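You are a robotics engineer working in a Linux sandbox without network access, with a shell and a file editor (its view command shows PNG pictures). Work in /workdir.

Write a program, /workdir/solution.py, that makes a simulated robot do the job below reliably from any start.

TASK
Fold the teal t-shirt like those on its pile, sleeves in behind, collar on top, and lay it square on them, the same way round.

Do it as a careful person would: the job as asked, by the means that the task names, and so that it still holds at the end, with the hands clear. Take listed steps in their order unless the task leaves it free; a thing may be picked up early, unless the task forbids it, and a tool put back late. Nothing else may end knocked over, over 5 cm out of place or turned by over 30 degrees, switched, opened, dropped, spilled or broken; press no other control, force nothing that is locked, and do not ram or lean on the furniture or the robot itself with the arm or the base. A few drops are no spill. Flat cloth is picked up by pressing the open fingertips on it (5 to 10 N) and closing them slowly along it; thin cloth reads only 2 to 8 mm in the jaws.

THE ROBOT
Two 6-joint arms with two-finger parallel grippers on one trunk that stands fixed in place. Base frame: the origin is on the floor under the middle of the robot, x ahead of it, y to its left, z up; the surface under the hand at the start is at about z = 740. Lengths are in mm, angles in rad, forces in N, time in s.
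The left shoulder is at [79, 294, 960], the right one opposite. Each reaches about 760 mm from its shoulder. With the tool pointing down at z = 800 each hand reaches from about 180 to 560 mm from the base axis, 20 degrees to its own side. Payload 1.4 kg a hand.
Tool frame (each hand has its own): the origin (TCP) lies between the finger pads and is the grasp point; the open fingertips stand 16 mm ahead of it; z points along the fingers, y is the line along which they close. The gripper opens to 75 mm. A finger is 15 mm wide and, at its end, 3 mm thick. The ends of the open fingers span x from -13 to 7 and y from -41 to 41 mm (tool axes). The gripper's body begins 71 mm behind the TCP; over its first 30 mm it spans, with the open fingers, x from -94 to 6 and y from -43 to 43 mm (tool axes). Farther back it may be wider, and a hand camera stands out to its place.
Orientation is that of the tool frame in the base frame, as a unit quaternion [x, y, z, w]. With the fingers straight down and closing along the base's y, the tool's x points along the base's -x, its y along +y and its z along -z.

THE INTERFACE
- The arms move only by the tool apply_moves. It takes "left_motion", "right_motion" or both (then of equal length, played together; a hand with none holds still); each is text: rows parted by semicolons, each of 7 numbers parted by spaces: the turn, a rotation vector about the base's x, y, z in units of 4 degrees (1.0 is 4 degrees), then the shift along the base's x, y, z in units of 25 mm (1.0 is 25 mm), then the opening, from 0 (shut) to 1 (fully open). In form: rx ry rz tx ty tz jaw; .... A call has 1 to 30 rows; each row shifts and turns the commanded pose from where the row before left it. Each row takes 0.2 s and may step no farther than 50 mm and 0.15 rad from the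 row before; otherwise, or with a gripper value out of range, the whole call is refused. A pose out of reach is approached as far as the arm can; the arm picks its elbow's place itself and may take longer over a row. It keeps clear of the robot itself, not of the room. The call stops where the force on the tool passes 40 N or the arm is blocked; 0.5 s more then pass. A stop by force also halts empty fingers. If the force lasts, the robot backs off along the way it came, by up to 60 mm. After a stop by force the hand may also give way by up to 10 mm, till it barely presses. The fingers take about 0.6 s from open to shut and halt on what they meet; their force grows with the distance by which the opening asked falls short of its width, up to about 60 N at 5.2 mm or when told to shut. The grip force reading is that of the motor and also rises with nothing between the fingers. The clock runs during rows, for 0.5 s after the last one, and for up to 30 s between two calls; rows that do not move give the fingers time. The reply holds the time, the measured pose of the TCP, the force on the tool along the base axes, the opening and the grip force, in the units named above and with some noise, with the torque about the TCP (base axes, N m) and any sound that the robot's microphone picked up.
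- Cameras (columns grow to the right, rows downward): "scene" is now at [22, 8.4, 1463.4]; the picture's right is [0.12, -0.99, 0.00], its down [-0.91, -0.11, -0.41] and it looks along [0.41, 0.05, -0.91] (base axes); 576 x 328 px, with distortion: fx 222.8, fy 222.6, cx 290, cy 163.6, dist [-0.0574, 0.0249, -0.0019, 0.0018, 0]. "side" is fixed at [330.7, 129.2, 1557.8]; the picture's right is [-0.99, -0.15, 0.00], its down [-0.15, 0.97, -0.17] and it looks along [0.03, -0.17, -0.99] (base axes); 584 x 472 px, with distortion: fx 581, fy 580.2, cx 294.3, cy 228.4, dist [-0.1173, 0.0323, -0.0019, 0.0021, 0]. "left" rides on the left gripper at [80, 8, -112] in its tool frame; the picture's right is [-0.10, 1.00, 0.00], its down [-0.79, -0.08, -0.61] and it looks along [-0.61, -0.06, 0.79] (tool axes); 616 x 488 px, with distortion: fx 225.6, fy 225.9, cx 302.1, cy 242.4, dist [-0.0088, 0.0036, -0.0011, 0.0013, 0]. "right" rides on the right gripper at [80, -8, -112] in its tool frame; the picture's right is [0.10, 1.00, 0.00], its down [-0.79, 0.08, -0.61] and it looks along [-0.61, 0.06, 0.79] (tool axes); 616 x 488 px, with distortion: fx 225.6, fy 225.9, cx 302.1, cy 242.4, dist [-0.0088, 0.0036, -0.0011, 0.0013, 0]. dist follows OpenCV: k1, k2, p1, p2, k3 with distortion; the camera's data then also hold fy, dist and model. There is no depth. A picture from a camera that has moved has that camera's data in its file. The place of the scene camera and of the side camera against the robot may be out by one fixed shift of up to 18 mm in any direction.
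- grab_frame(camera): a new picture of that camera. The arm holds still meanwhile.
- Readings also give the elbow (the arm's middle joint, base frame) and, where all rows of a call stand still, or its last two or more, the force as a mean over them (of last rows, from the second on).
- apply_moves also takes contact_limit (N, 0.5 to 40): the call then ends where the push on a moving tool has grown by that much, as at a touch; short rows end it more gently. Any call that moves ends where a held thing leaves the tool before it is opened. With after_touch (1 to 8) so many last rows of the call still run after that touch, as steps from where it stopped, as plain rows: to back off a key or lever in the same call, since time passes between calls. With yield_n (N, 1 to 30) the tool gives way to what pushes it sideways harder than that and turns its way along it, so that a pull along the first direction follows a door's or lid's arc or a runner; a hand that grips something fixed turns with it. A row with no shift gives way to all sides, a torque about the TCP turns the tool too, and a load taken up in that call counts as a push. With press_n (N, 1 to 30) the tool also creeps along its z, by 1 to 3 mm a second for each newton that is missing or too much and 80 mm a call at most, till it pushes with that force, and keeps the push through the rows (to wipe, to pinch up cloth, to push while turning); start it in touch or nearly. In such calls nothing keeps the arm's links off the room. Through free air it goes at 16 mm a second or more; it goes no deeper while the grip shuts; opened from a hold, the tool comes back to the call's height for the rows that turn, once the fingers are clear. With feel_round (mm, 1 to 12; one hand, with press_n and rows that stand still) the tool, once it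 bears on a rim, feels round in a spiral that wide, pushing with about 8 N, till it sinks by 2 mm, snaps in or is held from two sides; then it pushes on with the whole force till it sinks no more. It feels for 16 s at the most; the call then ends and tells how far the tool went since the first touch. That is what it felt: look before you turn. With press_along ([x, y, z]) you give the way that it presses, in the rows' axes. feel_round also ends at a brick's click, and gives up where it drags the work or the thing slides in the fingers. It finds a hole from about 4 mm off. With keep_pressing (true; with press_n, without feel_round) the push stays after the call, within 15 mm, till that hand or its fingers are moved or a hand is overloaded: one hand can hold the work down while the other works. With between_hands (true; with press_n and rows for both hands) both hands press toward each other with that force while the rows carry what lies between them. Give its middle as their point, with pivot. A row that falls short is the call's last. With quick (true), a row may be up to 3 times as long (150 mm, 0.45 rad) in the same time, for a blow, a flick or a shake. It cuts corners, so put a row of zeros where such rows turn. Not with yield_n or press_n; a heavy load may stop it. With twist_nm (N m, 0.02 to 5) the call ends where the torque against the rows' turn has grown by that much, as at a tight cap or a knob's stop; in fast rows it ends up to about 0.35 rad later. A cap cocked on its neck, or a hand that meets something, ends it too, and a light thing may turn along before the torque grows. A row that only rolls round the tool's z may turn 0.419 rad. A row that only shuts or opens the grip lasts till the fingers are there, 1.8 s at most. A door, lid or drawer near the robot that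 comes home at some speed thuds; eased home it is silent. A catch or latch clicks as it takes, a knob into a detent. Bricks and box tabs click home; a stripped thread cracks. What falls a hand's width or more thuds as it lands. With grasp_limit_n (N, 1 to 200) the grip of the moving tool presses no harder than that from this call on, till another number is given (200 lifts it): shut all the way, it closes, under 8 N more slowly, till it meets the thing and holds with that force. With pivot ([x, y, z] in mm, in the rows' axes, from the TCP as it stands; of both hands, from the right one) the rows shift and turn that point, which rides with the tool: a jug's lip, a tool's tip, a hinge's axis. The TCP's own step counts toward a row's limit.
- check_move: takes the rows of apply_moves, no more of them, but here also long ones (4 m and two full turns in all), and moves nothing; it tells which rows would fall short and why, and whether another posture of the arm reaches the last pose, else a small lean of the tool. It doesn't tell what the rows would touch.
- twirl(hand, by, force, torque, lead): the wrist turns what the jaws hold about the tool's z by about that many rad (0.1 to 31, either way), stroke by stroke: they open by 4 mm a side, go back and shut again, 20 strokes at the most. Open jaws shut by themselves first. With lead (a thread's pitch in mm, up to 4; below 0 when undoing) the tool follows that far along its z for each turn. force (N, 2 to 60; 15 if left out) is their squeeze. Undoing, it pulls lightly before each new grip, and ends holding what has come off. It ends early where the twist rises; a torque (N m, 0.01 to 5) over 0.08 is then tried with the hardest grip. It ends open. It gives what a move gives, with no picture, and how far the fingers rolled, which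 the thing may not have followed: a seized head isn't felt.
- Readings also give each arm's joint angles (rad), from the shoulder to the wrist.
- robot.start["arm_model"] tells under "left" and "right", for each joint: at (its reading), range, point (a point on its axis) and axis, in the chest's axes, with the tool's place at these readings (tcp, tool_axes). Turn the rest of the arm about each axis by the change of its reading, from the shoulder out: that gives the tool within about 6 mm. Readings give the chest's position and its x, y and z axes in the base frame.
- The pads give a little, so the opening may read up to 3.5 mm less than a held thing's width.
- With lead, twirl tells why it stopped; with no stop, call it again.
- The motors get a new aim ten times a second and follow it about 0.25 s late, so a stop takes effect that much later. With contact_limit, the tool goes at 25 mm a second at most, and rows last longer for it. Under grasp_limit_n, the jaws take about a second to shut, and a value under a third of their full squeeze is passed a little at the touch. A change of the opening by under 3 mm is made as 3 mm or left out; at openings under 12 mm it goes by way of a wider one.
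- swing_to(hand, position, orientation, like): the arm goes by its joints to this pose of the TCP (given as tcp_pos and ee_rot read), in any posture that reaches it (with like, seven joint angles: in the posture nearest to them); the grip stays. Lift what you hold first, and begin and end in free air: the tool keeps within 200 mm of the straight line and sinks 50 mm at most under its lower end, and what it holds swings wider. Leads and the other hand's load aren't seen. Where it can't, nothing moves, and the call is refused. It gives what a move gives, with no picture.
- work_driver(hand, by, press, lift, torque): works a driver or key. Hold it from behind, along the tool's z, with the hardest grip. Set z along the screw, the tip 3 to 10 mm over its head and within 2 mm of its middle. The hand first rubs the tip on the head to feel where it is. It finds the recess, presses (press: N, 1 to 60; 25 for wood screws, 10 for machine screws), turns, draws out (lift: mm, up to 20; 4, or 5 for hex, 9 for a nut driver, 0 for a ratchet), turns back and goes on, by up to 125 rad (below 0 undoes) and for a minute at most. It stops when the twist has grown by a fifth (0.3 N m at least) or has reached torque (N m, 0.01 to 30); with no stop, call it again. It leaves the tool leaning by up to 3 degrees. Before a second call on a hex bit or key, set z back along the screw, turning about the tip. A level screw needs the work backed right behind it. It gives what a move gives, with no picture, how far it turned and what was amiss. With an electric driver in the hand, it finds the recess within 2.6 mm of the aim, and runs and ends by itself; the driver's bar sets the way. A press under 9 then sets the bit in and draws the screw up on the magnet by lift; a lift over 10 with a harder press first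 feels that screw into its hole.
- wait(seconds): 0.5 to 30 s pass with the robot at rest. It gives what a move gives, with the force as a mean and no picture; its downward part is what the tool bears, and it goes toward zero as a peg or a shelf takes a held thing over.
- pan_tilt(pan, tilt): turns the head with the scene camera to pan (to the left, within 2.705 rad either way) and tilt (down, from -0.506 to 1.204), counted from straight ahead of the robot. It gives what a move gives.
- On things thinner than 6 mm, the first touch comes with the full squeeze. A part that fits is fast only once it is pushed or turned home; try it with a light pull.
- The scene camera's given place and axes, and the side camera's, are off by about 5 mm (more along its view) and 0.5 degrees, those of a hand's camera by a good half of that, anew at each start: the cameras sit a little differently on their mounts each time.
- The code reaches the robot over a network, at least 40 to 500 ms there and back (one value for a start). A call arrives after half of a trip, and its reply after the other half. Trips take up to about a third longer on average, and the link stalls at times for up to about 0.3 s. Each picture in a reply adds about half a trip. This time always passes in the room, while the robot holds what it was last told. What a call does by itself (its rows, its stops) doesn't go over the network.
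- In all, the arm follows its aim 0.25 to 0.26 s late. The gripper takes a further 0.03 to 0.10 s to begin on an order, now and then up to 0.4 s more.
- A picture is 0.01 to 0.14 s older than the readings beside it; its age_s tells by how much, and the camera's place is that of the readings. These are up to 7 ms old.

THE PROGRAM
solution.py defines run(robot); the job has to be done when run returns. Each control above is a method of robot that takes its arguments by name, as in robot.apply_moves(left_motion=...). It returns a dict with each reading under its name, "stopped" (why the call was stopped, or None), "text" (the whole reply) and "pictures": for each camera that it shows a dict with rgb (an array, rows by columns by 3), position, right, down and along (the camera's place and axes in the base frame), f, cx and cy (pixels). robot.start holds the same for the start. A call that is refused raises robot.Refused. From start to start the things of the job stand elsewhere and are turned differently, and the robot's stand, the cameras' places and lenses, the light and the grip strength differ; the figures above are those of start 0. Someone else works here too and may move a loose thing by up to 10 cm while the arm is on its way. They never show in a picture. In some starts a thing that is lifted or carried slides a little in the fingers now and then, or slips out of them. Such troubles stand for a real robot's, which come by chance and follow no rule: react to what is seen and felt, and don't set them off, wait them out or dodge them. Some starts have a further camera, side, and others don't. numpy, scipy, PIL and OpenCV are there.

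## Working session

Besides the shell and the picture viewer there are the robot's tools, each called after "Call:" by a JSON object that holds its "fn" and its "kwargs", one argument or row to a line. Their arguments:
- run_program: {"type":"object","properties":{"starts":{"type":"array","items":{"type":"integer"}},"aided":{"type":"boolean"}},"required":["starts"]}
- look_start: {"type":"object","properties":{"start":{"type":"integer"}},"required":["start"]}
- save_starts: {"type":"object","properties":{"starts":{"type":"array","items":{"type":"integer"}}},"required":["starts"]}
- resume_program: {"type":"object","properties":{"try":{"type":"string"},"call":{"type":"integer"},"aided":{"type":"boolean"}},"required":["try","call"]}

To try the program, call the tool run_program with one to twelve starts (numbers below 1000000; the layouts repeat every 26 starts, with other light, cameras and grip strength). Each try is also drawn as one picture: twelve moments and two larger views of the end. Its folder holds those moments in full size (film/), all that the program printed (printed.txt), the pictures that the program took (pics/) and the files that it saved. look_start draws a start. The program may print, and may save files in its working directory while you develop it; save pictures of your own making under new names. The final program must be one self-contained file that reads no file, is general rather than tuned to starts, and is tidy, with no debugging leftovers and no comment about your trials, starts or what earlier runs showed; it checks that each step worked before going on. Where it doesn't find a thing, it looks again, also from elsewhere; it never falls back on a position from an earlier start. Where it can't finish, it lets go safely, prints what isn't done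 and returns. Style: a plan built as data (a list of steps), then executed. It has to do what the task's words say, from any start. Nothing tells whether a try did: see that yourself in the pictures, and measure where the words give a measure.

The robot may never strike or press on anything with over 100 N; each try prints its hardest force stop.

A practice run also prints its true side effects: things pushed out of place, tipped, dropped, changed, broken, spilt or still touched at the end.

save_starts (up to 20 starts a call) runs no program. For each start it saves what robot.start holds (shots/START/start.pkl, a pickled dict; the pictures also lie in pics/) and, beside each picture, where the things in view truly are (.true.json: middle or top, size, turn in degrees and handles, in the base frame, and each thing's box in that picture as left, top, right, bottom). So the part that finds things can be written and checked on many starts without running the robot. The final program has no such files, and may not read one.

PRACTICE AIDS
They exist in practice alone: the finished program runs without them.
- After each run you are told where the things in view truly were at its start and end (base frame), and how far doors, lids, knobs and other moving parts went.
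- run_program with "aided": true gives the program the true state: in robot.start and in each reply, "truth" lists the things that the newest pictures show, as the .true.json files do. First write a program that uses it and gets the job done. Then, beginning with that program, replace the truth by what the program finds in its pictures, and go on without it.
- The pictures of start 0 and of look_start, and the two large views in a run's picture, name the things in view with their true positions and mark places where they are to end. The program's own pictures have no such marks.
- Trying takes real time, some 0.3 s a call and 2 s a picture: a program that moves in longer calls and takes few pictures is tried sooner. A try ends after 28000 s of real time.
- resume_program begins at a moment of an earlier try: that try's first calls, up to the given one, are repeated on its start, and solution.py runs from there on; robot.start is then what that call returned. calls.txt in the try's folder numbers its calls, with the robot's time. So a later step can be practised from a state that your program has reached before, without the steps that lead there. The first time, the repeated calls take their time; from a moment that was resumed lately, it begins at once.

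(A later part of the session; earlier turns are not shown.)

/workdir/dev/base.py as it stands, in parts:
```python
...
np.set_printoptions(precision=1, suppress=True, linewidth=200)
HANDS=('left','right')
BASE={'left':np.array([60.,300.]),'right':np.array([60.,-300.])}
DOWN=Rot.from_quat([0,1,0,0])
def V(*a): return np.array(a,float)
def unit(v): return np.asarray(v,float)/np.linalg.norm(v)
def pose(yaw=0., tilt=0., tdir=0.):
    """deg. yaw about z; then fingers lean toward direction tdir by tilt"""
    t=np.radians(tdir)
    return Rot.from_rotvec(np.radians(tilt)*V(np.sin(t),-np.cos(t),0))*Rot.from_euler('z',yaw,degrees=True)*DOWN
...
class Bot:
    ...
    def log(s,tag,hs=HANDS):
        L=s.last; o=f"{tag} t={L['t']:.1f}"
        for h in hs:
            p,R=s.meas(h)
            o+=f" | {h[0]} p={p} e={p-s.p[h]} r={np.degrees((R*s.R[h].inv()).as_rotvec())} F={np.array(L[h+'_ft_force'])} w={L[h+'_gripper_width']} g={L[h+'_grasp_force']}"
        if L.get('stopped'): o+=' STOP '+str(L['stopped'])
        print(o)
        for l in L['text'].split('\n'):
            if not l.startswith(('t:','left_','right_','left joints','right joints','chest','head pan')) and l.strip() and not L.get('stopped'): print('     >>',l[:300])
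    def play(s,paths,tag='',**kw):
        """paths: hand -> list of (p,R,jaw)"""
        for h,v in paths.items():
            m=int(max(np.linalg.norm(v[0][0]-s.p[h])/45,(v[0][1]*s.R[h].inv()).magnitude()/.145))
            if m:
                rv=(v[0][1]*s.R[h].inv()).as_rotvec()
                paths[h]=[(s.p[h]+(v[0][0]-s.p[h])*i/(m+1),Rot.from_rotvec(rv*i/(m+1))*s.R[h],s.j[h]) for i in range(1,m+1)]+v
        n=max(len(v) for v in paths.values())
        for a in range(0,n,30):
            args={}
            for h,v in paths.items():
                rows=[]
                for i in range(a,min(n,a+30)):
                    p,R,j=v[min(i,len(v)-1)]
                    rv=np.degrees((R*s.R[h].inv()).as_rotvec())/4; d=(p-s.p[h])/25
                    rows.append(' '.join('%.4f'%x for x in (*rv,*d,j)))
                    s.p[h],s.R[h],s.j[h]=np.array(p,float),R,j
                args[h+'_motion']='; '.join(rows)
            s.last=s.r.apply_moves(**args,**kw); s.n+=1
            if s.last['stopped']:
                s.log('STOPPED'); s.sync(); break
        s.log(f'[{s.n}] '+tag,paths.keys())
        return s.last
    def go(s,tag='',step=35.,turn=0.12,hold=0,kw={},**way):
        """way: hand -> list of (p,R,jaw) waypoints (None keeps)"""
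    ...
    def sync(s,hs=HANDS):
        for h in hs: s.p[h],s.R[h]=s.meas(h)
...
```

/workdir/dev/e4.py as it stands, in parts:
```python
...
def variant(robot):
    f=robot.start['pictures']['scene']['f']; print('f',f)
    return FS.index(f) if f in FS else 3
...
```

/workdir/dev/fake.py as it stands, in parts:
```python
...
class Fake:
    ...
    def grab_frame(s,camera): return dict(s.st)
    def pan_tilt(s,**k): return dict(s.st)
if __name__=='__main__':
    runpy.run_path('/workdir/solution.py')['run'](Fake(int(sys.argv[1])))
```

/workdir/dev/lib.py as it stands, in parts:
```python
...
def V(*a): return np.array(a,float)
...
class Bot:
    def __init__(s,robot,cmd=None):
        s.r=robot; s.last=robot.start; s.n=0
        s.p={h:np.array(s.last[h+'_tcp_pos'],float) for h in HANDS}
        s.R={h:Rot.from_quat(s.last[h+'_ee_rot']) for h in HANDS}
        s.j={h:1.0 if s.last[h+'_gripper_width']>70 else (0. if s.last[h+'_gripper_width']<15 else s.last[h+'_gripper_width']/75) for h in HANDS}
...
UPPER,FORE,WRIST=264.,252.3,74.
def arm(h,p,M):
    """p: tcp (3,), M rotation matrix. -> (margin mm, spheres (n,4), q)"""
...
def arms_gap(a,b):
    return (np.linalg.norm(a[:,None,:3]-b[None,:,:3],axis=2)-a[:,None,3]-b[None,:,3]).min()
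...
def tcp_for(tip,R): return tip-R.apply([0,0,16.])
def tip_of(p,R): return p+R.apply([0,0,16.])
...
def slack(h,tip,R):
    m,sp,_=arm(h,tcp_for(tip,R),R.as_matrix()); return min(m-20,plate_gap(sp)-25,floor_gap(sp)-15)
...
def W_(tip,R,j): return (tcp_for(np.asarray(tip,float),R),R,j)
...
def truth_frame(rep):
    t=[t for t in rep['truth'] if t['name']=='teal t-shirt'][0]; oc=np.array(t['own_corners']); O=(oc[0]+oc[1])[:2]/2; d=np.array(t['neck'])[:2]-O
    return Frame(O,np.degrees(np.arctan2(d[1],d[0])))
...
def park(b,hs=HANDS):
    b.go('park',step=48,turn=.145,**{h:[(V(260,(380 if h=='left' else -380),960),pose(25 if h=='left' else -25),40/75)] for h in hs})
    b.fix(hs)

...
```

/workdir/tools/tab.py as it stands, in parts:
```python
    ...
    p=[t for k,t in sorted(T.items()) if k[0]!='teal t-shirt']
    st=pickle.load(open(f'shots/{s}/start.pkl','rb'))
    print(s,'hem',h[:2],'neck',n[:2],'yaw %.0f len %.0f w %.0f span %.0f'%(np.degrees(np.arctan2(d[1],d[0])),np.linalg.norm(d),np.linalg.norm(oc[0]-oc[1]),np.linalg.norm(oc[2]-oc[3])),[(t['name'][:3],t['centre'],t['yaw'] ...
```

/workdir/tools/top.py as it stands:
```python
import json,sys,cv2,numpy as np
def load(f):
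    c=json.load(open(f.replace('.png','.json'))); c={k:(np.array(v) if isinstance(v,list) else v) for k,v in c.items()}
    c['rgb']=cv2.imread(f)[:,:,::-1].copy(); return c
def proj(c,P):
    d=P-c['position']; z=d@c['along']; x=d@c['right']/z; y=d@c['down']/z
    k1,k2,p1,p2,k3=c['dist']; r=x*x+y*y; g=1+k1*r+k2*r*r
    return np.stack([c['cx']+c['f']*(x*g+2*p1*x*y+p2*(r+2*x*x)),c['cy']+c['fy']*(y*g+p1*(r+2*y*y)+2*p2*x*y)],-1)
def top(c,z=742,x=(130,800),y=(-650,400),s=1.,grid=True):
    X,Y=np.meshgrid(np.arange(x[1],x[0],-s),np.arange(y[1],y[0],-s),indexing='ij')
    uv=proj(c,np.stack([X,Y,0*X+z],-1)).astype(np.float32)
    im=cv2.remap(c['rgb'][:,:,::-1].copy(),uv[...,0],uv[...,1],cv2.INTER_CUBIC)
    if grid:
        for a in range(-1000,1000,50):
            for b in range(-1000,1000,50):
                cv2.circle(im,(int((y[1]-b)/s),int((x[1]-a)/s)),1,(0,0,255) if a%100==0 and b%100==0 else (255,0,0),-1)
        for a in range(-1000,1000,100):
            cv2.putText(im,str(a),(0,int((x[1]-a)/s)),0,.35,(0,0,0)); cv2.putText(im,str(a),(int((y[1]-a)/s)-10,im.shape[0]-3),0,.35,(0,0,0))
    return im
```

```bash
cd /workdir; cat > tools/camerr.py <<'E'
import sys,pickle,json; sys.path.insert(0,'tools'); sys.path.insert(0,'dev')
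from top import *
from lib import *
from scipy.optimize import least_squares
from scipy.spatial import cKDTree
HALF=[(0,166.5),(262,167.5),(249,204),(340,261),(375,206),(410,142),(428,98),(438,74),(452,54),(441,35),(436,0)]
OUT=np.array(HALF+[(u,-v) for u,v in HALF[-2::-1]],float)
def dense(P,step=1.):
    o=[];n=[]
    for a,b in zip(P,np.roll(P,-1,0)):
        L=np.linalg.norm(b-a);k=max(1,int(L/step)); o+=[a+(b-a)*(i+.5)/k for i in range(k)]; n+=[V(-(b-a)[1],(b-a)[0])/L]*k
    return np.array(o),np.array(n)
D,N=dense(OUT); T=cKDTree(D)
def edges(c):
    im=cv2.GaussianBlur(c['rgb'].astype(np.float32),(0,0),.7); r,g,b=cv2.split(im)
    s=(g-r)/(g+r+10); up=cv2.resize(s,None,fx=3,fy=3,interpolation=cv2.INTER_CUBIC)
    m=(up>.07).astype(np.uint8)
    cs,_=cv2.findContours(m,cv2.RETR_EXTERNAL,cv2.CHAIN_APPROX_NONE); k=max(cs,key=cv2.contourArea)[:,0]
    k=(k+.5)/3-.5
    lum=cv2.erode(r,np.ones((9,9))); lum2=cv2.dilate((r-b)/(r+b+10)*(r>70),np.ones((9,9)))
    i=np.round(k).astype(int); ok=(lum2[i[:,1],i[:,0]]>.13)&(lum[i[:,1],i[:,0]]>25)&(i.min(1)>2)&(i[:,0]<r.shape[1]-3)
    return k[ok][::3]
def rays(c,uv):
    K=np.array([[c['f'],0,c['cx']],[0,c['fy'],c['cy']],[0,0,1]]); n=cv2.undistortPoints(uv[:,None].astype(float),K,np.array(c['dist']))[:,0]
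    return n[:,:1]*c['right']+n[:,1:]*c['down']+c['along']
np.set_printoptions(precision=1,suppress=True)
for s in range(0,20):
    st=pickle.load(open(f'shots/{s}/start.pkl','rb')); S=truth_frame({'truth':json.load(open(f'shots/{s}/pics/000_scene.true.json'))['things']})
    o=f'{s:2d}'
    for h in ('left','right','scene'):
        c=st['pictures'][h]; d=rays(c,edges(c)); piv=np.array(st[h+'_tcp_pos']) if h!='scene' else c['position']
        def res(x):
            R=Rot.from_rotvec(np.radians(x[3:])); p=piv+R.apply(c['position']-piv)+x[:3]; e=R.apply(d)
            P=(p+e*((742-p[2])/e[:,2])[:,None])[:,:2]-S.O; Q=np.c_[P@S.U,P@S.W]
            _,i=T.query(Q); return np.r_[((Q-D[i])*N[i]).sum(1),x[:3]/10,x[3:]/(3 if h!='scene' else .1)]
        x=np.zeros(6)
        for fs in (15,5,1.5): x=least_squares(res,x,loss='cauchy',f_scale=fs).x
        o+=f' | {h[0]} {x[:3]} {x[3:]} {np.median(np.abs(res(x))):.1f}'
    print(o)
E
python3 tools/camerr.py
```

```text
 0 | l [3.6 2.  0.9] [ 2.3 -1.7 -2.8] 0.3 | r [-0.  -9.5 -5. ] [-1.3  0.7  2.4] 0.3 | s [-0.  -3.4  8.9] [-0.7 -0.1  0. ] 0.5
 1 | l [-1.2  8.9 -5.3] [1.  1.2 1.4] 0.3 | r [ 1.6 -6.3  0.5] [-2.7  2.8  0. ] 0.3 | s [ -2.8 -26.2   4.1] [1.2 0.2 0.1] 0.5
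 2 | l [-6.9 -1.9  7. ] [-2.1 -1.7  1.9] 0.3 | r [ 2.8 -2.5  2.7] [-0.4  1.  -1.1] 0.3 | s [ 21.9 -30.3  11.4] [ 1.9  0.8 -0.4] 0.4
 3 | l [-2.5  8.2  5.4] [ 1.3  1.6 -0.4] 0.3 | r [0.1 4.  4.6] [-0.6 -0.3 -1.4] 0.3 | s [-6.8 -8.6  4.4] [ 0.1 -0.1 -0.4] 0.4
 4 | l [-6.   0.8  3.9] [-1.4 -0.4 -1.2] 0.2 | r [-1.1  4.3  1.6] [-1.3 -2.8  1.2] 0.3 | s [-12.4   1.    8.5] [0.  0.2 0.5] 0.4
 5 | l [ -1.6 -10.2   4. ] [-2.6 -5.  -0.1] 0.3 | r [-0.8  4.8  8.4] [-1.8 -2.5 -3.8] 0.3 | s [ 4.1 -1.3 13.6] [-0.3 -0.4 -0.3] 0.4
 6 | l [-3.9 -2.9  2.8] [-1.   0.3  2.2] 0.4 | r [-2.5 -2.7  6.3] [-0.8  0.8 -5.2] 0.3 | s [-16.9  17.1   4.7] [-0.1  0.  -0. ] 0.5
 7 | l [ 1.9  0.5 -1.8] [-1.6 -1.8  4.8] 0.3 | r [ 1.9 -5.7 -1. ] [-0.7  0.2  1.3] 0.3 | s [-12.1 -11.3   4.4] [ 0.4  0.  -0.3] 0.4
 8 | l [0.7 4.9 4.8] [-1.6  2.7  2.5] 0.3 | r [-1.9 -6.2  3.7] [-0.5  0.7 -0.3] 0.2 | s [-5.1 12.6 10.5] [-0.9 -0.7  0.2] 0.4
 9 | l [ 5.8 -2.7  2.1] [ 1.2 -2.9 -4.7] 0.3 | r [-5.  -1.7  4.7] [-1.  -1.4 -2.6] 0.3 | s [-8.  -3.1 -0.1] [-0.8  0.  -0. ] 0.4
10 | l [ 6.5  0.5 -0.9] [ 2.4 -0.4 -1. ] 0.3 | r [-7.2  3.5  6.1] [ 0.9 -1.7 -1. ] 0.3 | s [ -2.2 -18.4   2.5] [ 0.1 -0.   0.4] 0.3
11 | l [-1.2  6.2  3.7] [1.2 2.7 0.7] 0.3 | r [ 3.  -2.6  2.7] [-2.9 -0.1 -1.1] 0.3 | s [-22.   -1.3   3.4] [-0.1  0.1 -0.4] 0.5
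12 | l [-0.8 12.8  4.7] [1.4 1.3 1.6] 0.3 | r [-4.4  1.5  3.5] [ 1.2 -0.5  1.9] 0.4 | s [  2.5 -21.5  10.7] [ 0.9  0.1 -0.2] 0.4
13 | l [-1.3 13.2  2.2] [ 0.3 -0.   0.6] 1.1 | r [-5.9 -6.3  5.2] [1.  0.4 1.1] 0.3 | s [-15.5  -9.6   5. ] [ 0.5  0.4 -0. ] 0.4
14 | l [-0.8 -3.2  2.3] [ 0.2 -2.1  0.2] 0.2 | r [-0.9 -2.   4.6] [1.3 0.8 1.4] 0.3 | s [ -5.3 -13.8   8.4] [ 0.  -0.5  0.1] 0.5
15 | l [ 1.7 -1.2  6.5] [-0.2  1.5  0.9] 0.4 | r [-7.3  5.3  7.8] [ 1.6 -0.9  1.4] 0.3 | s [-10.3  12.7  -8.4] [ 0.1 -1.  -0.6] 0.4
16 | l [-9.3 -5.5  1.1] [-2.8 -2.6  2.4] 0.3 | r [-1.6 -0.3  2.1] [ 0.  -2.4  4.1] 0.2 | s [2.4 2.9 3.3] [ 0.1  0.4 -0.1] 0.4
17 | l [-2.7  5.3 -0.1] [ 0.5  1.6 -2.8] 0.2 | r [-3.4  5.7  3.8] [ 1.4 -2.1  3.7] 0.3 | s [ 2.5 12.4  2.1] [ 0.   0.3 -0.7] 0.4
18 | l [-0.9  8.8  4.7] [1.2 3.5 2.8] 0.2 | r [ 3.  -2.2  1.8] [-1.7  0.4 -1.4] 0.2 | s [-15.9  -4.    1.4] [-0.1 -0.3  0.2] 0.4
19 | l [-2.4  3.4  1. ] [ 0.3 -0.5 -4.4] 0.3 | r [0.4 0.6 4.7] [ 0.1  0.2 -5.3] 0.3 | s [-13.    6.2   2.4] [-0.   0.2 -0.2] 0.5
```

```bash
cd /workdir/dev; python3 - <<'E'
s=open('base.py').read()
s=s.replace("HANDS=('left','right')","HANDS=('left','right')\nimport builtins\nLOG=open('log.txt','w')\ndef print(*a):\n    builtins.print(*a,file=LOG,flush=True)\n")
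s=s.replace("if not l.startswith(('t:',","if not l.startswith(('stops so','t:',")
s=s.replace("s.log('STOPPED'); s.sync(); break","s.log('STOPPED'); s.sync(); break\n            if 'out of reach' in s.last['text']:\n                s.log('SHORT'); s.sync([h for h in paths if h+' hand out of reach' in s.last['text']]); break")
open('base.py','w').write(s)
E
cat > e5.py <<'E'
def run(robot):
    b=Bot(robot); S=truth_frame(robot.start); rng=np.random.default_rng(1)
    park(b)
    data=[]
    for k in range(16):
        while True:
            w={}
            for h,sg in (('left',1),('right',-1)):
                while True:
                    R=pose(rng.uniform(-110,110),rng.uniform(0,35),rng.uniform(0,360)); tip=V(rng.uniform(230,560),sg*rng.uniform(60,330),rng.uniform(830,960))
                    if slack(h,tip,R)<10: continue
                    cam=tip+R.apply([80,0,-128]); d=R.apply([-.25,0,.97]); 
                    if d[2]>-.5: continue
                    g=cam+d*(742-cam[2])/d[2]
                    if np.linalg.norm(g[:2]-S(220,0))>170: continue
                    rv=(R*b.R[h].inv()).as_rotvec(); t0=tip_of(b.p[h],b.R[h])
                    if np.linalg.norm(rv)>2.2: continue
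                    path=[(t0+(tip-t0)*f,Rot.from_rotvec(rv*f)*b.R[h]) for f in np.linspace(.1,1,10)]
                    if min(slack(h,*q) for q in path)<0: continue
                    w[h]=path; break
            if min(arms_gap(*[arm(h,tcp_for(*w[h][i]),w[h][i][1].as_matrix())[1] for h in HANDS]) for i in range(10))>50: break
        b.go('cal',step=48,turn=.145,hold=1,**{h:[W_(*w[h][-1],1.)] for h in HANDS})
        for h in HANDS:
            r=robot.grab_frame(camera=h); data.append((h,r))
    pickle.dump((robot.start,data),open('cal.pkl','wb'))
E
cat base.py arm.py prim.py > lib.py; cat lib.py e5.py > ../solution.py; time python3 fake.py 0
```

```text
real	0m0.785s
user	0m0.883s
sys	0m0.056s
```

Call:
{"fn": "run_program", "kwargs": {
  "starts": [0,5,9,16,19,12],
  "aided": true
}}

```text
start 0: the program ran to its end; ended at 58 s after 49 calls; force stops 0; side effects: none; picture: runs/008_start0/film.png
truly, at the start (base frame, mm): teal t-shirt middle [473.0, 32.0, 742.0], its own corners (two of the hem, then the upper outer ends) [[245.0, -138.0, 742.0], [239.0, 195.0, 742.0], [583.0, 287.0, 743.0], [592.0, -218.0, 743.0]], the middle of its top edge [676.0, 36.0, 742.0], 100% lying open
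truly, at the end (base frame, mm): teal t-shirt middle [473.0, 32.0, 742.0], its own corners (two of the hem, then the upper outer ends) [[245.0, -138.0, 742.0], [239.0, 195.0, 742.0], [583.0, 287.0, 743.0], [592.0, -218.0, 743.0]], the middle of its top edge [676.0, 36.0, 742.0], 100% lying open; folded teal t-shirt middle [546.0, -397.0, 771.0], turned -121.0 degrees; folded teal t-shirt middle [554.0, -395.0, 750.0], turned -124.0 degrees

start 5: the program ran to its end; ended at 55 s after 49 calls; force stops 0; side effects: none; picture: runs/008_start5/film.png
truly, at the start (base frame, mm): teal t-shirt middle [459.0, -104.0, 742.0], its own corners (two of the hem, then the upper outer ends) [[221.0, -261.0, 742.0], [235.0, 72.0, 742.0], [585.0, 143.0, 743.0], [563.0, -361.0, 743.0]], the middle of its top edge [662.0, -113.0, 742.0], 100% lying open; folded teal t-shirt middle [457.0, -447.0, 771.0], turned -104.0 degrees; folded teal t-shirt middle [466.0, -447.0, 750.0], turned -106.0 degrees
truly, at the end (base frame, mm): teal t-shirt middle [459.0, -104.0, 742.0], its own corners (two of the hem, then the upper outer ends) [[221.0, -261.0, 742.0], [235.0, 72.0, 742.0], [585.0, 143.0, 743.0], [563.0, -361.0, 743.0]], the middle of its top edge [662.0, -113.0, 742.0], 100% lying open; folded teal t-shirt middle [457.0, -447.0, 771.0], turned -104.0 degrees; folded teal t-shirt middle [466.0, -447.0, 750.0], turned -106.0 degrees

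start 9: the program ran to its end; ended at 53 s after 49 calls; force stops 0; side effects: none; picture: runs/008_start9/film.png
truly, at the start (base frame, mm): teal t-shirt middle [490.0, 33.0, 742.0], its own corners (two of the hem, then the upper outer ends) [[254.0, -126.0, 742.0], [264.0, 207.0, 742.0], [613.0, 282.0, 743.0], [597.0, -223.0, 743.0]], the middle of its top edge [693.0, 27.0, 742.0], 100% lying open; folded teal t-shirt middle [423.0, -406.0, 771.0], turned -117.0 degrees; folded teal t-shirt middle [432.0, -403.0, 750.0], turned -119.0 degrees
truly, at the end (base frame, mm): teal t-shirt middle [490.0, 33.0, 742.0], its own corners (two of the hem, then the upper outer ends) [[254.0, -126.0, 742.0], [264.0, 207.0, 742.0], [613.0, 282.0, 743.0], [597.0, -223.0, 743.0]], the middle of its top edge [693.0, 27.0, 742.0], 100% lying open; folded teal t-shirt middle [423.0, -406.0, 771.0], turned -117.0 degrees; folded teal t-shirt middle [432.0, -403.0, 750.0], turned -119.0 degrees

start 16: the program ran to its end; ended at 57 s after 49 calls; force stops 0; side effects: none; picture: runs/008_start16/film.png
truly, at the start (base frame, mm): teal t-shirt middle [532.0, -125.0, 742.0], its own corners (two of the hem, then the upper outer ends) [[338.0, -334.0, 742.0], [272.0, -8.0, 742.0], [594.0, 145.0, 743.0], [695.0, -349.0, 743.0]], the middle of its top edge [731.0, -84.0, 742.0], 100% lying open; folded teal t-shirt middle [391.0, -522.0, 771.0], turned -90.0 degrees; folded teal t-shirt middle [401.0, -519.0, 750.0], turned -92.0 degrees
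truly, at the end (base frame, mm): teal t-shirt middle [532.0, -125.0, 742.0], its own corners (two of the hem, then the upper outer ends) [[338.0, -334.0, 742.0], [272.0, -8.0, 742.0], [594.0, 145.0, 743.0], [695.0, -349.0, 743.0]], the middle of its top edge [731.0, -84.0, 742.0], 100% lying open; folded teal t-shirt middle [391.0, -522.0, 771.0], turned -90.0 degrees; folded teal t-shirt middle [401.0, -519.0, 750.0], turned -92.0 degrees

start 19: the program ran to its end; ended at 53 s after 49 calls; force stops 0; side effects: none; picture: runs/008_start19/film.png
truly, at the start (base frame, mm): teal t-shirt middle [482.0, 102.0, 742.0], its own corners (two of the hem, then the upper outer ends) [[334.0, -143.0, 742.0], [203.0, 163.0, 742.0], [488.0, 379.0, 743.0], [687.0, -85.0, 743.0]], the middle of its top edge [668.0, 182.0, 742.0], 100% lying open; folded teal t-shirt middle [403.0, -380.0, 771.0], turned -74.0 degrees; folded teal t-shirt middle [413.0, -368.0, 750.0], turned -77.0 degrees
truly, at the end (base frame, mm): teal t-shirt middle [482.0, 102.0, 742.0], its own corners (two of the hem, then the upper outer ends) [[334.0, -143.0, 742.0], [203.0, 163.0, 742.0], [488.0, 379.0, 743.0], [687.0, -85.0, 743.0]], the middle of its top edge [668.0, 182.0, 742.0], 100% lying open; folded teal t-shirt middle [403.0, -380.0, 771.0], turned -74.0 degrees; folded teal t-shirt middle [413.0, -368.0, 750.0], turned -77.0 degrees

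start 12: the program ran to its end; ended at 63 s after 49 calls; force stops 0; side effects: none; picture: runs/008_start12/film.png
truly, at the start (base frame, mm): teal t-shirt middle [452.0, -47.0, 742.0], its own corners (two of the hem, then the upper outer ends) [[229.0, -225.0, 742.0], [212.0, 108.0, 742.0], [554.0, 211.0, 743.0], [580.0, -293.0, 743.0]], the middle of its top edge [655.0, -36.0, 742.0], 100% lying open; folded teal t-shirt middle [463.0, -567.0, 771.0], turned -108.0 degrees
truly, at the end (base frame, mm): teal t-shirt middle [452.0, -47.0, 742.0], its own corners (two of the hem, then the upper outer ends) [[229.0, -225.0, 742.0], [212.0, 108.0, 742.0], [554.0, 211.0, 743.0], [580.0, -293.0, 743.0]], the middle of its top edge [655.0, -36.0, 742.0], 100% lying open
```

```bash
cd /workdir; cat > tools/calfit.py <<'E'
import sys,pickle,json
src=open('tools/camerr.py').read(); exec(src[:src.index('np.set_printoptions')])
import builtins; print=builtins.print
def ik6(h,p,M):
    C=p-M@V(43.6,0,166.5); d=C[:2]-BASE[h]; q1=np.arctan2(d[1],d[0]); q2,q3,q4,q6=arm(h,p,M)[2]
    return V(q1,q2,q3,q4,np.arcsin(M[:,2]@V(-np.sin(q1),np.cos(q1),0)),q6)
def fk6(h,q):
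    e=V(np.cos(q[0]),np.sin(q[0]),0);n=V(-e[1],e[0],0);Z=V(0,0,1)
    e2=1.811-q[1]-q[2]; phi=np.pi-q[1]-q[2]-q[3]
    dn=np.sin(phi)*e-np.cos(phi)*Z; a5=np.cos(phi)*e+np.sin(phi)*Z
    C=V(*BASE[h],960)+20*e+UPPER*(np.sin(q[1])*e+np.cos(q[1])*Z)+FORE*(np.cos(e2)*e+np.sin(e2)*Z)+WRIST*dn
    z=np.cos(q[4])*dn+np.sin(q[4])*n; x=-np.cos(q[5])*a5+np.sin(q[5])*np.cross(z,-a5); M=np.c_[x,np.cross(z,x),z]
    return C+M@V(43.6,0,166.5),M
def sag(q):
    e2=1.811-q[1]-q[2]; phi=np.pi-q[1]-q[2]-q[3]
    t4=np.sin(phi)*(.3+.7*np.cos(q[4])); t3=np.cos(e2)+.35*t4; t2=1.4*np.sin(q[1])+t3
    return V(0,t2,t3,t4,-np.sin(q[4])*np.cos(phi),0)
np.set_printoptions(precision=1,suppress=True,linewidth=200)
if __name__=='__main__':
  for s in (0,5,9,16,19,12):
    st,data=pickle.load(open(f'runs/008_start{s}/cal.pkl','rb')); S=truth_frame(st)
    for h in HANDS:
        obs=[]
        for hh,r in [(h,st)]+data:
            if hh!=h: continue
            c=r['pictures'][h]; uv=edges(c)[::3]
            if len(uv)<60: continue
            p=np.array(r[h+'_tcp_pos']);M=Rot.from_quat(r[h+'_ee_rot']).as_matrix()
            obs.append((ik6(h,p,M),M.T@(c['position']-p),rays(c,uv)@M))
        def one(o,p,M,x):
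            c=p+M@(o[1]+x[6:9]); e=Rot.from_rotvec(np.radians(x[9:12])).apply(o[2])@M.T
            t=(742-c[2])/np.minimum(e[:,2],-.05); P=(c+e*t[:,None])[:,:2]-S.O; Q=np.c_[P@S.U,P@S.W]
            dd,i=T.query(Q); return np.sign(((Q-D[i])*N[i]).sum(1))*np.where(dd>2,dd,np.abs(((Q-D[i])*N[i]).sum(1)))*np.minimum(1,250/t)
        def true(o,x): return fk6(h,o[0]+np.radians(x[:6]+sag(o[0])*V(0,*x[12:16],0)))
        for ks in (.001,1):
            res=lambda x:np.r_[np.concatenate([one(o,*true(o,x),x) for o in obs]),x[:6]/2,x[6:9],x[9:12]/.1,x[12:]/ks]
            x=np.zeros(16)
            for fs in (15,4,1.5): x=least_squares(res,x,loss='cauchy',f_scale=fs,x_scale='jac',max_nfev=15).x
            E=[]
            for o in obs:
                p,M=true(o,x)
                y=least_squares(lambda y:np.r_[one(o,p+y[:3],Rot.from_rotvec(np.radians(y[3:])).as_matrix()@M,x),y[:3]/5,y[3:]],np.zeros(6),loss='cauchy',f_scale=2).x; E.append(y)
            print(s,h[0],len(obs),'off',x[:6],'cam',x[6:9],x[9:12],'sag',x[12:],'med %.2f'%np.median(np.abs(res(x))),'rms',np.sqrt((np.array(E)**2).mean(0)))
E
time python3 tools/calfit.py
```

```text
Traceback (most recent call last):
  File "/workdir/tools/calfit.py", line 28, in <module>
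    p=np.array(r[h+'_tcp_pos']);M=Rot.from_quat(r[h+'_ee_rot']).as_matrix()
               ~^^^^^^^^^^^^^^
KeyError: 'left_tcp_pos'

real	0m0.808s
user	0m0.809s
sys	0m0.137s
```

```bash
cd /workdir; python3 - <<'E'
s=open('tools/calfit.py').read()
s=s.replace("""            p=np.array(r[h+'_tcp_pos']);M=Rot.from_quat(r[h+'_ee_rot']).as_matrix()
""","""            ax=lambda c:np.c_[c['right'],c['down'],c['along']]
            c0=st['pictures'][h]; M0=Rot.from_quat(st[h+'_ee_rot']).as_matrix()
            M=Rot.from_matrix(ax(c)@ax(c0).T@M0).as_matrix(); p=c['position']-M@M0.T@(c0['position']-np.array(st[h+'_tcp_pos']))
""")
open('tools/calfit.py','w').write(s)
import pickle
print(pickle.load(open('runs/008_start0/cal.pkl','rb'))[1][0][1].keys())
E
time python3 tools/calfit.py
```

```text
dict_keys(['stopped', 'text', 'taken', 'truth', 'pictures'])
0 l 17 off [-0.7 -0.7  0.4 -1.   2.2  2.3] cam [ 0.  -0.1  3.6] [-0.2 -0.2  0. ] sag [ 0.  0.  0. -0.] med 0.81 rms [3.  1.6 2.8 0.3 0.5 0.2]
0 l 17 off [-0.8 -1.   1.  -0.7  2.3  2.2] cam [0.3 0.3 5.2] [-0.  -0.2 -0. ] sag [ 0.2 -0.9  1.2  0.1] med 0.76 rms [2.9 1.6 2.6 0.3 0.5 0.2]
0 r 17 off [-0.4  3.2 -3.9  2.4 -0.  -2.7] cam [ 0.8 -0.7  4.5] [-0.1 -0.7  0. ] sag [-0.8  1.8  0.  -2. ] med 0.82 rms [2.8 1.8 2.7 0.5 0.5 0.3]
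0 r 17 off [-0.5  2.9 -3.6  2.6  0.  -2.8] cam [ 0.8 -0.4  6.1] [-0.  -0.7  0. ] sag [-0.7  1.4  0.5 -1.7] med 0.81 rms [2.8 1.7 2.7 0.5 0.5 0.3]
5 l 17 off [-0.3 -6.3  5.4 -7.  -0.4 -0.3] cam [-3.3 -3.6 -2.5] [-0.3 -0.3  0. ] sag [1.6 0.  0.  1.5] med 1.10 rms [7.8 2.3 3.8 0.4 1.1 0.2]
5 l 17 off [-0.4 -5.6  2.6 -7.2 -0.2 -0.4] cam [-3.3 -3.  -6.4] [-0.3 -0.4  0. ] sag [ 1.5  2.7 -1.5  1. ] med 1.11 rms [7.7 2.1 3.8 0.5 1.  0.3]
5 r 17 off [ 0.7 -2.2  2.  -2.8 -2.2  4.3] cam [ 3.5  2.8 -9.1] [-0.1 -0.3 -0. ] sag [ 0.7 -0.  -0.   0. ] med 0.83 rms [1.6 2.5 1.3 0.5 0.4 0.2]
5 r 17 off [ 0.7 -2.7  2.7 -1.9 -2.1  4.3] cam [ 3.8  2.7 -4.6] [-0.1 -0.3 -0. ] sag [ 0.8 -1.3  1.1  0.8] med 0.79 rms [1.4 2.3 1.2 0.4 0.3 0.2]
9 l 17 off [-1.2 -2.1  2.4 -3.6  1.5  3.7] cam [-4.2 -1.8 -1.5] [-0.1 -0.4  0. ] sag [0.5 0.  0.  0. ] med 1.03 rms [3.4 2.  3.5 0.3 0.6 0.3]
9 l 17 off [-1.2 -2.4  2.4 -3.5  1.5  3.6] cam [-4.2 -1.8 -0.3] [-0.1 -0.4  0. ] sag [ 0.5 -0.   0.3  0.2] med 1.00 rms [3.3 2.  3.5 0.3 0.5 0.3]
9 r 17 off [ 0.3  1.  -0.6  0.5 -1.6  2.9] cam [ 6.   0.2 -5.4] [-0.5 -0.4 -0. ] sag [-0.2  0.   0.  -0. ] med 0.67 rms [2.5 1.2 3.1 0.5 0.5 0.3]
9 r 17 off [ 0.2 -0.2 -0.4  0.8 -1.5  2.9] cam [ 5.7  0.8 -1.2] [-0.3 -0.4 -0. ] sag [ 0.1 -0.   0.9  0.5] med 0.67 rms [2.6 1.2 3.2 0.5 0.5 0.3]
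16 l 17 off [ 0.8 -6.4  5.2 -4.7 -2.  -1.4] cam [ 1.7 -0.8  1.5] [-0.2 -0.2  0. ] sag [ 1.4 -0.  -0.   1.3] med 0.95 rms [3.4 2.4 2.3 0.4 0.4 0.3]
16 l 17 off [ 0.7 -5.6  4.8 -4.9 -1.9 -1.5] cam [ 1.6 -0.9 -1.7] [-0.2 -0.2  0. ] sag [ 1.2  0.5 -0.8  0.9] med 0.93 rms [3.6 2.1 2.3 0.4 0.4 0.3]
16 r 17 off [ 0.5 -2.2  2.  -2.5 -0.3 -3.8] cam [ 1.6  1.2 -3.4] [ 0.3 -0.3 -0. ] sag [ 0.5  0.   0.  -0. ] med 0.71 rms [1.9 3.5 2.  0.7 0.4 0.3]
16 r 17 off [ 0.5 -2.3  2.1 -2.5 -0.3 -3.8] cam [ 1.4  1.2 -3.4] [ 0.3 -0.3 -0. ] sag [ 0.6 -0.1  0.1 -0.1] med 0.71 rms [1.9 3.5 2.  0.7 0.4 0.3]
19 l 17 off [ 0.  -0.1  0.4 -0.6 -0.   4.2] cam [ 0.7  0.2 -2. ] [-0.4  0.2  0. ] sag [-0.  0.  0. -0.] med 0.95 rms [3.1 2.  2.6 0.5 0.7 0.5]
19 l 17 off [-0.  -0.3 -0.1 -0.  -0.   4.2] cam [1.2 0.6 0.8] [-0.4  0.1 -0. ] sag [ 0.  -0.   1.2  0.2] med 0.73 rms [3.1 1.8 2.6 0.4 0.8 0.5]
19 r 17 off [-0.6  0.2 -0.3  0.6  0.3  4.8] cam [ 0.8 -0.4 -3.6] [-0.3 -0.4  0. ] sag [-0.  0. -0.  0.] med 0.64 rms [1.9 1.5 3.6 0.5 0.5 0.2]
19 r 17 off [-0.7  0.2 -0.6  0.6  0.4  4.8] cam [ 1.  -0.4 -3.3] [-0.3 -0.4  0. ] sag [-0.   0.4 -0.2  0.1] med 0.59 rms [2.  1.5 3.5 0.5 0.5 0.2]
12 l 17 off [ 1.1  3.3 -3.9  2.8 -0.1 -0.6] cam [ 4.5  4.1 -3.9] [ 0.2 -0.3 -0. ] sag [-0.9  1.7  0.  -0.9] med 1.03 rms [1.  2.7 3.3 0.4 0.7 0.3]
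12 l 17 off [ 1.1  3.  -3.5  3.1 -0.2 -0.6] cam [ 4.7  4.2 -2. ] [ 0.2 -0.4 -0. ] sag [-0.8  1.1  0.5 -0.6] med 1.05 rms [1.1 2.6 3.3 0.3 0.7 0.3]
12 r 17 off [-0.3 -0.4  0.5 -1.3  1.1 -2.3] cam [ 5.   0.4 -2.5] [-0.2 -0.1 -0. ] sag [ 0.   0.4  0.  -0. ] med 0.71 rms [3.1 2.9 3.  0.5 0.6 0.4]
12 r 17 off [-0.4 -1.2  1.1 -1.2  1.1 -2.3] cam [ 4.5  0.8 -0.3] [-0.1 -0.1 -0. ] sag [ 0.2 -0.   0.6  0.3] med 0.71 rms [3.  2.8 3.  0.5 0.6 0.4]
real	1m35.012s
user	2m37.225s
sys	0m0.894s
```

```bash
cd /workdir; cat > tools/calfit2.py <<'E'
src=open('tools/calfit.py').read(); exec(src[:src.index("if __name__")])
import os
ax=lambda c:np.c_[c['right'],c['down'],c['along']]
if not os.path.exists('view/views.pkl'):
  ALL={}
  for s in (0,5,9,16,19,12):
    st,data=pickle.load(open(f'runs/008_start{s}/cal.pkl','rb')); S=truth_frame(st)
    for h in HANDS:
        obs=[]
        for hh,r in [(h,st)]+data:
            if hh!=h: continue
            c=r['pictures'][h]; uv=edges(c)[::2]
            c0=st['pictures'][h]; M0=Rot.from_quat(st[h+'_ee_rot']).as_matrix()
            M=Rot.from_matrix(ax(c)@ax(c0).T@M0).as_matrix(); p=c['position']-M@M0.T@(c0['position']-np.array(st[h+'_tcp_pos']))
            d=rays(c,uv)
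            def res(x):
                R=Rot.from_rotvec(np.radians(x[3:])); cp=p+R.apply(c['position']-p)+x[:3]; e=R.apply(d)
                t=(742-cp[2])/np.minimum(e[:,2],-.05); P=(cp+e*t[:,None])[:,:2]-S.O; Q=np.c_[P@S.U,P@S.W]
                dd,i=T.query(Q); r=((Q-D[i])*N[i]).sum(1); return np.r_[np.where(dd>2,np.sign(r)*dd,r)*np.minimum(1,250/t),x[:3]/10,x[3:]/3]
            x=np.zeros(6)
            for fs in (20,6,1.5,.7): o=least_squares(res,x,loss='cauchy',f_scale=fs); x=o.x
            obs.append((ik6(h,p,M),p,M,x,np.linalg.inv(o.jac.T@o.jac)*4,np.median(np.abs(o.fun)),c['age_s']))
        ALL[s,h]=obs
  pickle.dump(ALL,open('view/views.pkl','wb'))
ALL=pickle.load(open('view/views.pkl','rb'))
for mode in ('off','sag','lash','both','ecc'):
  RR=[];XX=[]
  for (s,h),obs in ALL.items():
    def res(x,raw=False):
        out=[]
        for k,(q,p,M,y,C,med,age) in enumerate(obs):
            if med>.6 or k==0: continue
            dq=x[:6].copy()
            if mode in('sag','both','ecc'): dq+=sag(q)*V(0,*x[12:16],0)
            if mode in('lash','both','ecc'): dq+=x[16:22]*np.sign(q-obs[k-1][0])
            if mode=='ecc': dq+=x[22:28]*(q-V(0,.7,1.6,.8,0,0))
            P,Q=fk6(h,q+np.radians(dq)); P=P+Q@x[6:9]; Q=Q@Rot.from_rotvec(np.radians(x[9:12])).as_matrix()
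            r=np.r_[P-p,np.degrees(Rot.from_matrix(Q@M.T).as_rotvec())]-y
            out.append(r if raw else np.linalg.solve(np.linalg.cholesky(C+np.diag([2,2,2,.1,.1,.1])),r))
        return np.array(out) if raw else np.r_[np.concatenate(out),x[:6]/2,x[6:9]/3,x[9:12]/.3,x[12:]]
    x=least_squares(res,np.zeros(28),loss='soft_l1').x; RR.append(res(x,True)); XX.append(x)
  RR=np.concatenate(RR); np.set_printoptions(precision=2)
  print(mode,len(RR),np.median(np.abs(RR),0)*1.48); print('  mean',np.mean(XX,0)); print('  sd  ',np.std(XX,0))
E
time python3 tools/calfit2.py
```

```text
off 190 [1.85 1.9  2.54 0.35 0.29 0.21]
  mean [-0.13 -0.7   1.29 -1.64  0.05  0.83  1.24  0.72 -3.25 -0.08 -0.33  0.    0.    0.    0.    0.    0.    0.    0.    0.    0.    0.    0.    0.    0.    0.    0.    0.  ]
  sd   [0.81 1.46 2.4  3.12 1.28 2.9  2.96 1.52 4.24 0.16 0.16 0.03 0.   0.   0.   0.   0.   0.   0.   0.   0.   0.   0.   0.   0.   0.   0.   0.  ]
sag 190 [1.62 1.92 2.11 0.32 0.29 0.2 ]
  mean [-0.1  -1.48  1.03 -1.49  0.02  0.85  1.15  0.67 -1.86 -0.07 -0.3   0.    0.39  0.2   0.53 -0.04  0.    0.    0.    0.    0.    0.    0.    0.    0.    0.    0.    0.  ]
  sd   [0.8  2.62 2.5  2.86 1.29 2.86 2.99 1.58 2.79 0.16 0.16 0.03 0.56 0.4  0.48 0.72 0.   0.   0.   0.   0.   0.   0.   0.   0.   0.   0.   0.  ]
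lash 190 [1.83 1.81 2.33 0.32 0.27 0.19]
  mean [-0.14 -0.7   1.32 -1.68  0.06  0.82  1.27  0.64 -3.35 -0.07 -0.32  0.    0.   -0.    0.    0.   -0.04  0.01 -0.03 -0.01  0.   -0.04  0.    0.    0.    0.    0.    0.  ]
  sd   [0.81 1.57 2.44 3.05 1.28 2.89 2.79 1.56 3.63 0.18 0.16 0.03 0.   0.   0.   0.   0.07 0.08 0.12 0.09 0.09 0.05 0.   0.   0.   0.   0.   0.  ]
both 190 [1.49 1.82 1.9  0.33 0.31 0.19]
  mean [-0.12 -1.51  1.05 -1.52  0.03  0.83  1.22  0.7  -2.02 -0.07 -0.3   0.    0.42  0.2   0.5  -0.08 -0.03 -0.03 -0.02 -0.02 -0.02 -0.04  0.    0.    0.    0.    0.    0.  ]
  sd   [0.79 2.6  2.47 2.81 1.31 2.87 2.88 1.6  2.67 0.17 0.16 0.03 0.55 0.38 0.44 0.71 0.07 0.05 0.08 0.09 0.06 0.04 0.   0.   0.   0.   0.   0.  ]
ecc 190 [1.45 1.54 1.81 0.31 0.29 0.2 ]
  mean [ 0.01 -1.04  0.87 -1.44  0.06  0.83  1.47  0.84 -1.38 -0.09 -0.27  0.    0.18  0.29  0.56 -0.15 -0.08 -0.05 -0.02 -0.01 -0.04  0.02  0.63  0.51  0.13  0.11  0.16 -0.12]
  sd   [0.8  1.61 2.37 2.77 1.29 2.88 2.77 1.45 2.24 0.21 0.17 0.03 0.16 0.35 0.36 0.35 0.07 0.06 0.08 0.1  0.06 0.06 1.02 0.63 0.45 0.49 0.37 0.12]
real	2m4.991s
user	2m4.139s
sys	0m1.086s
```

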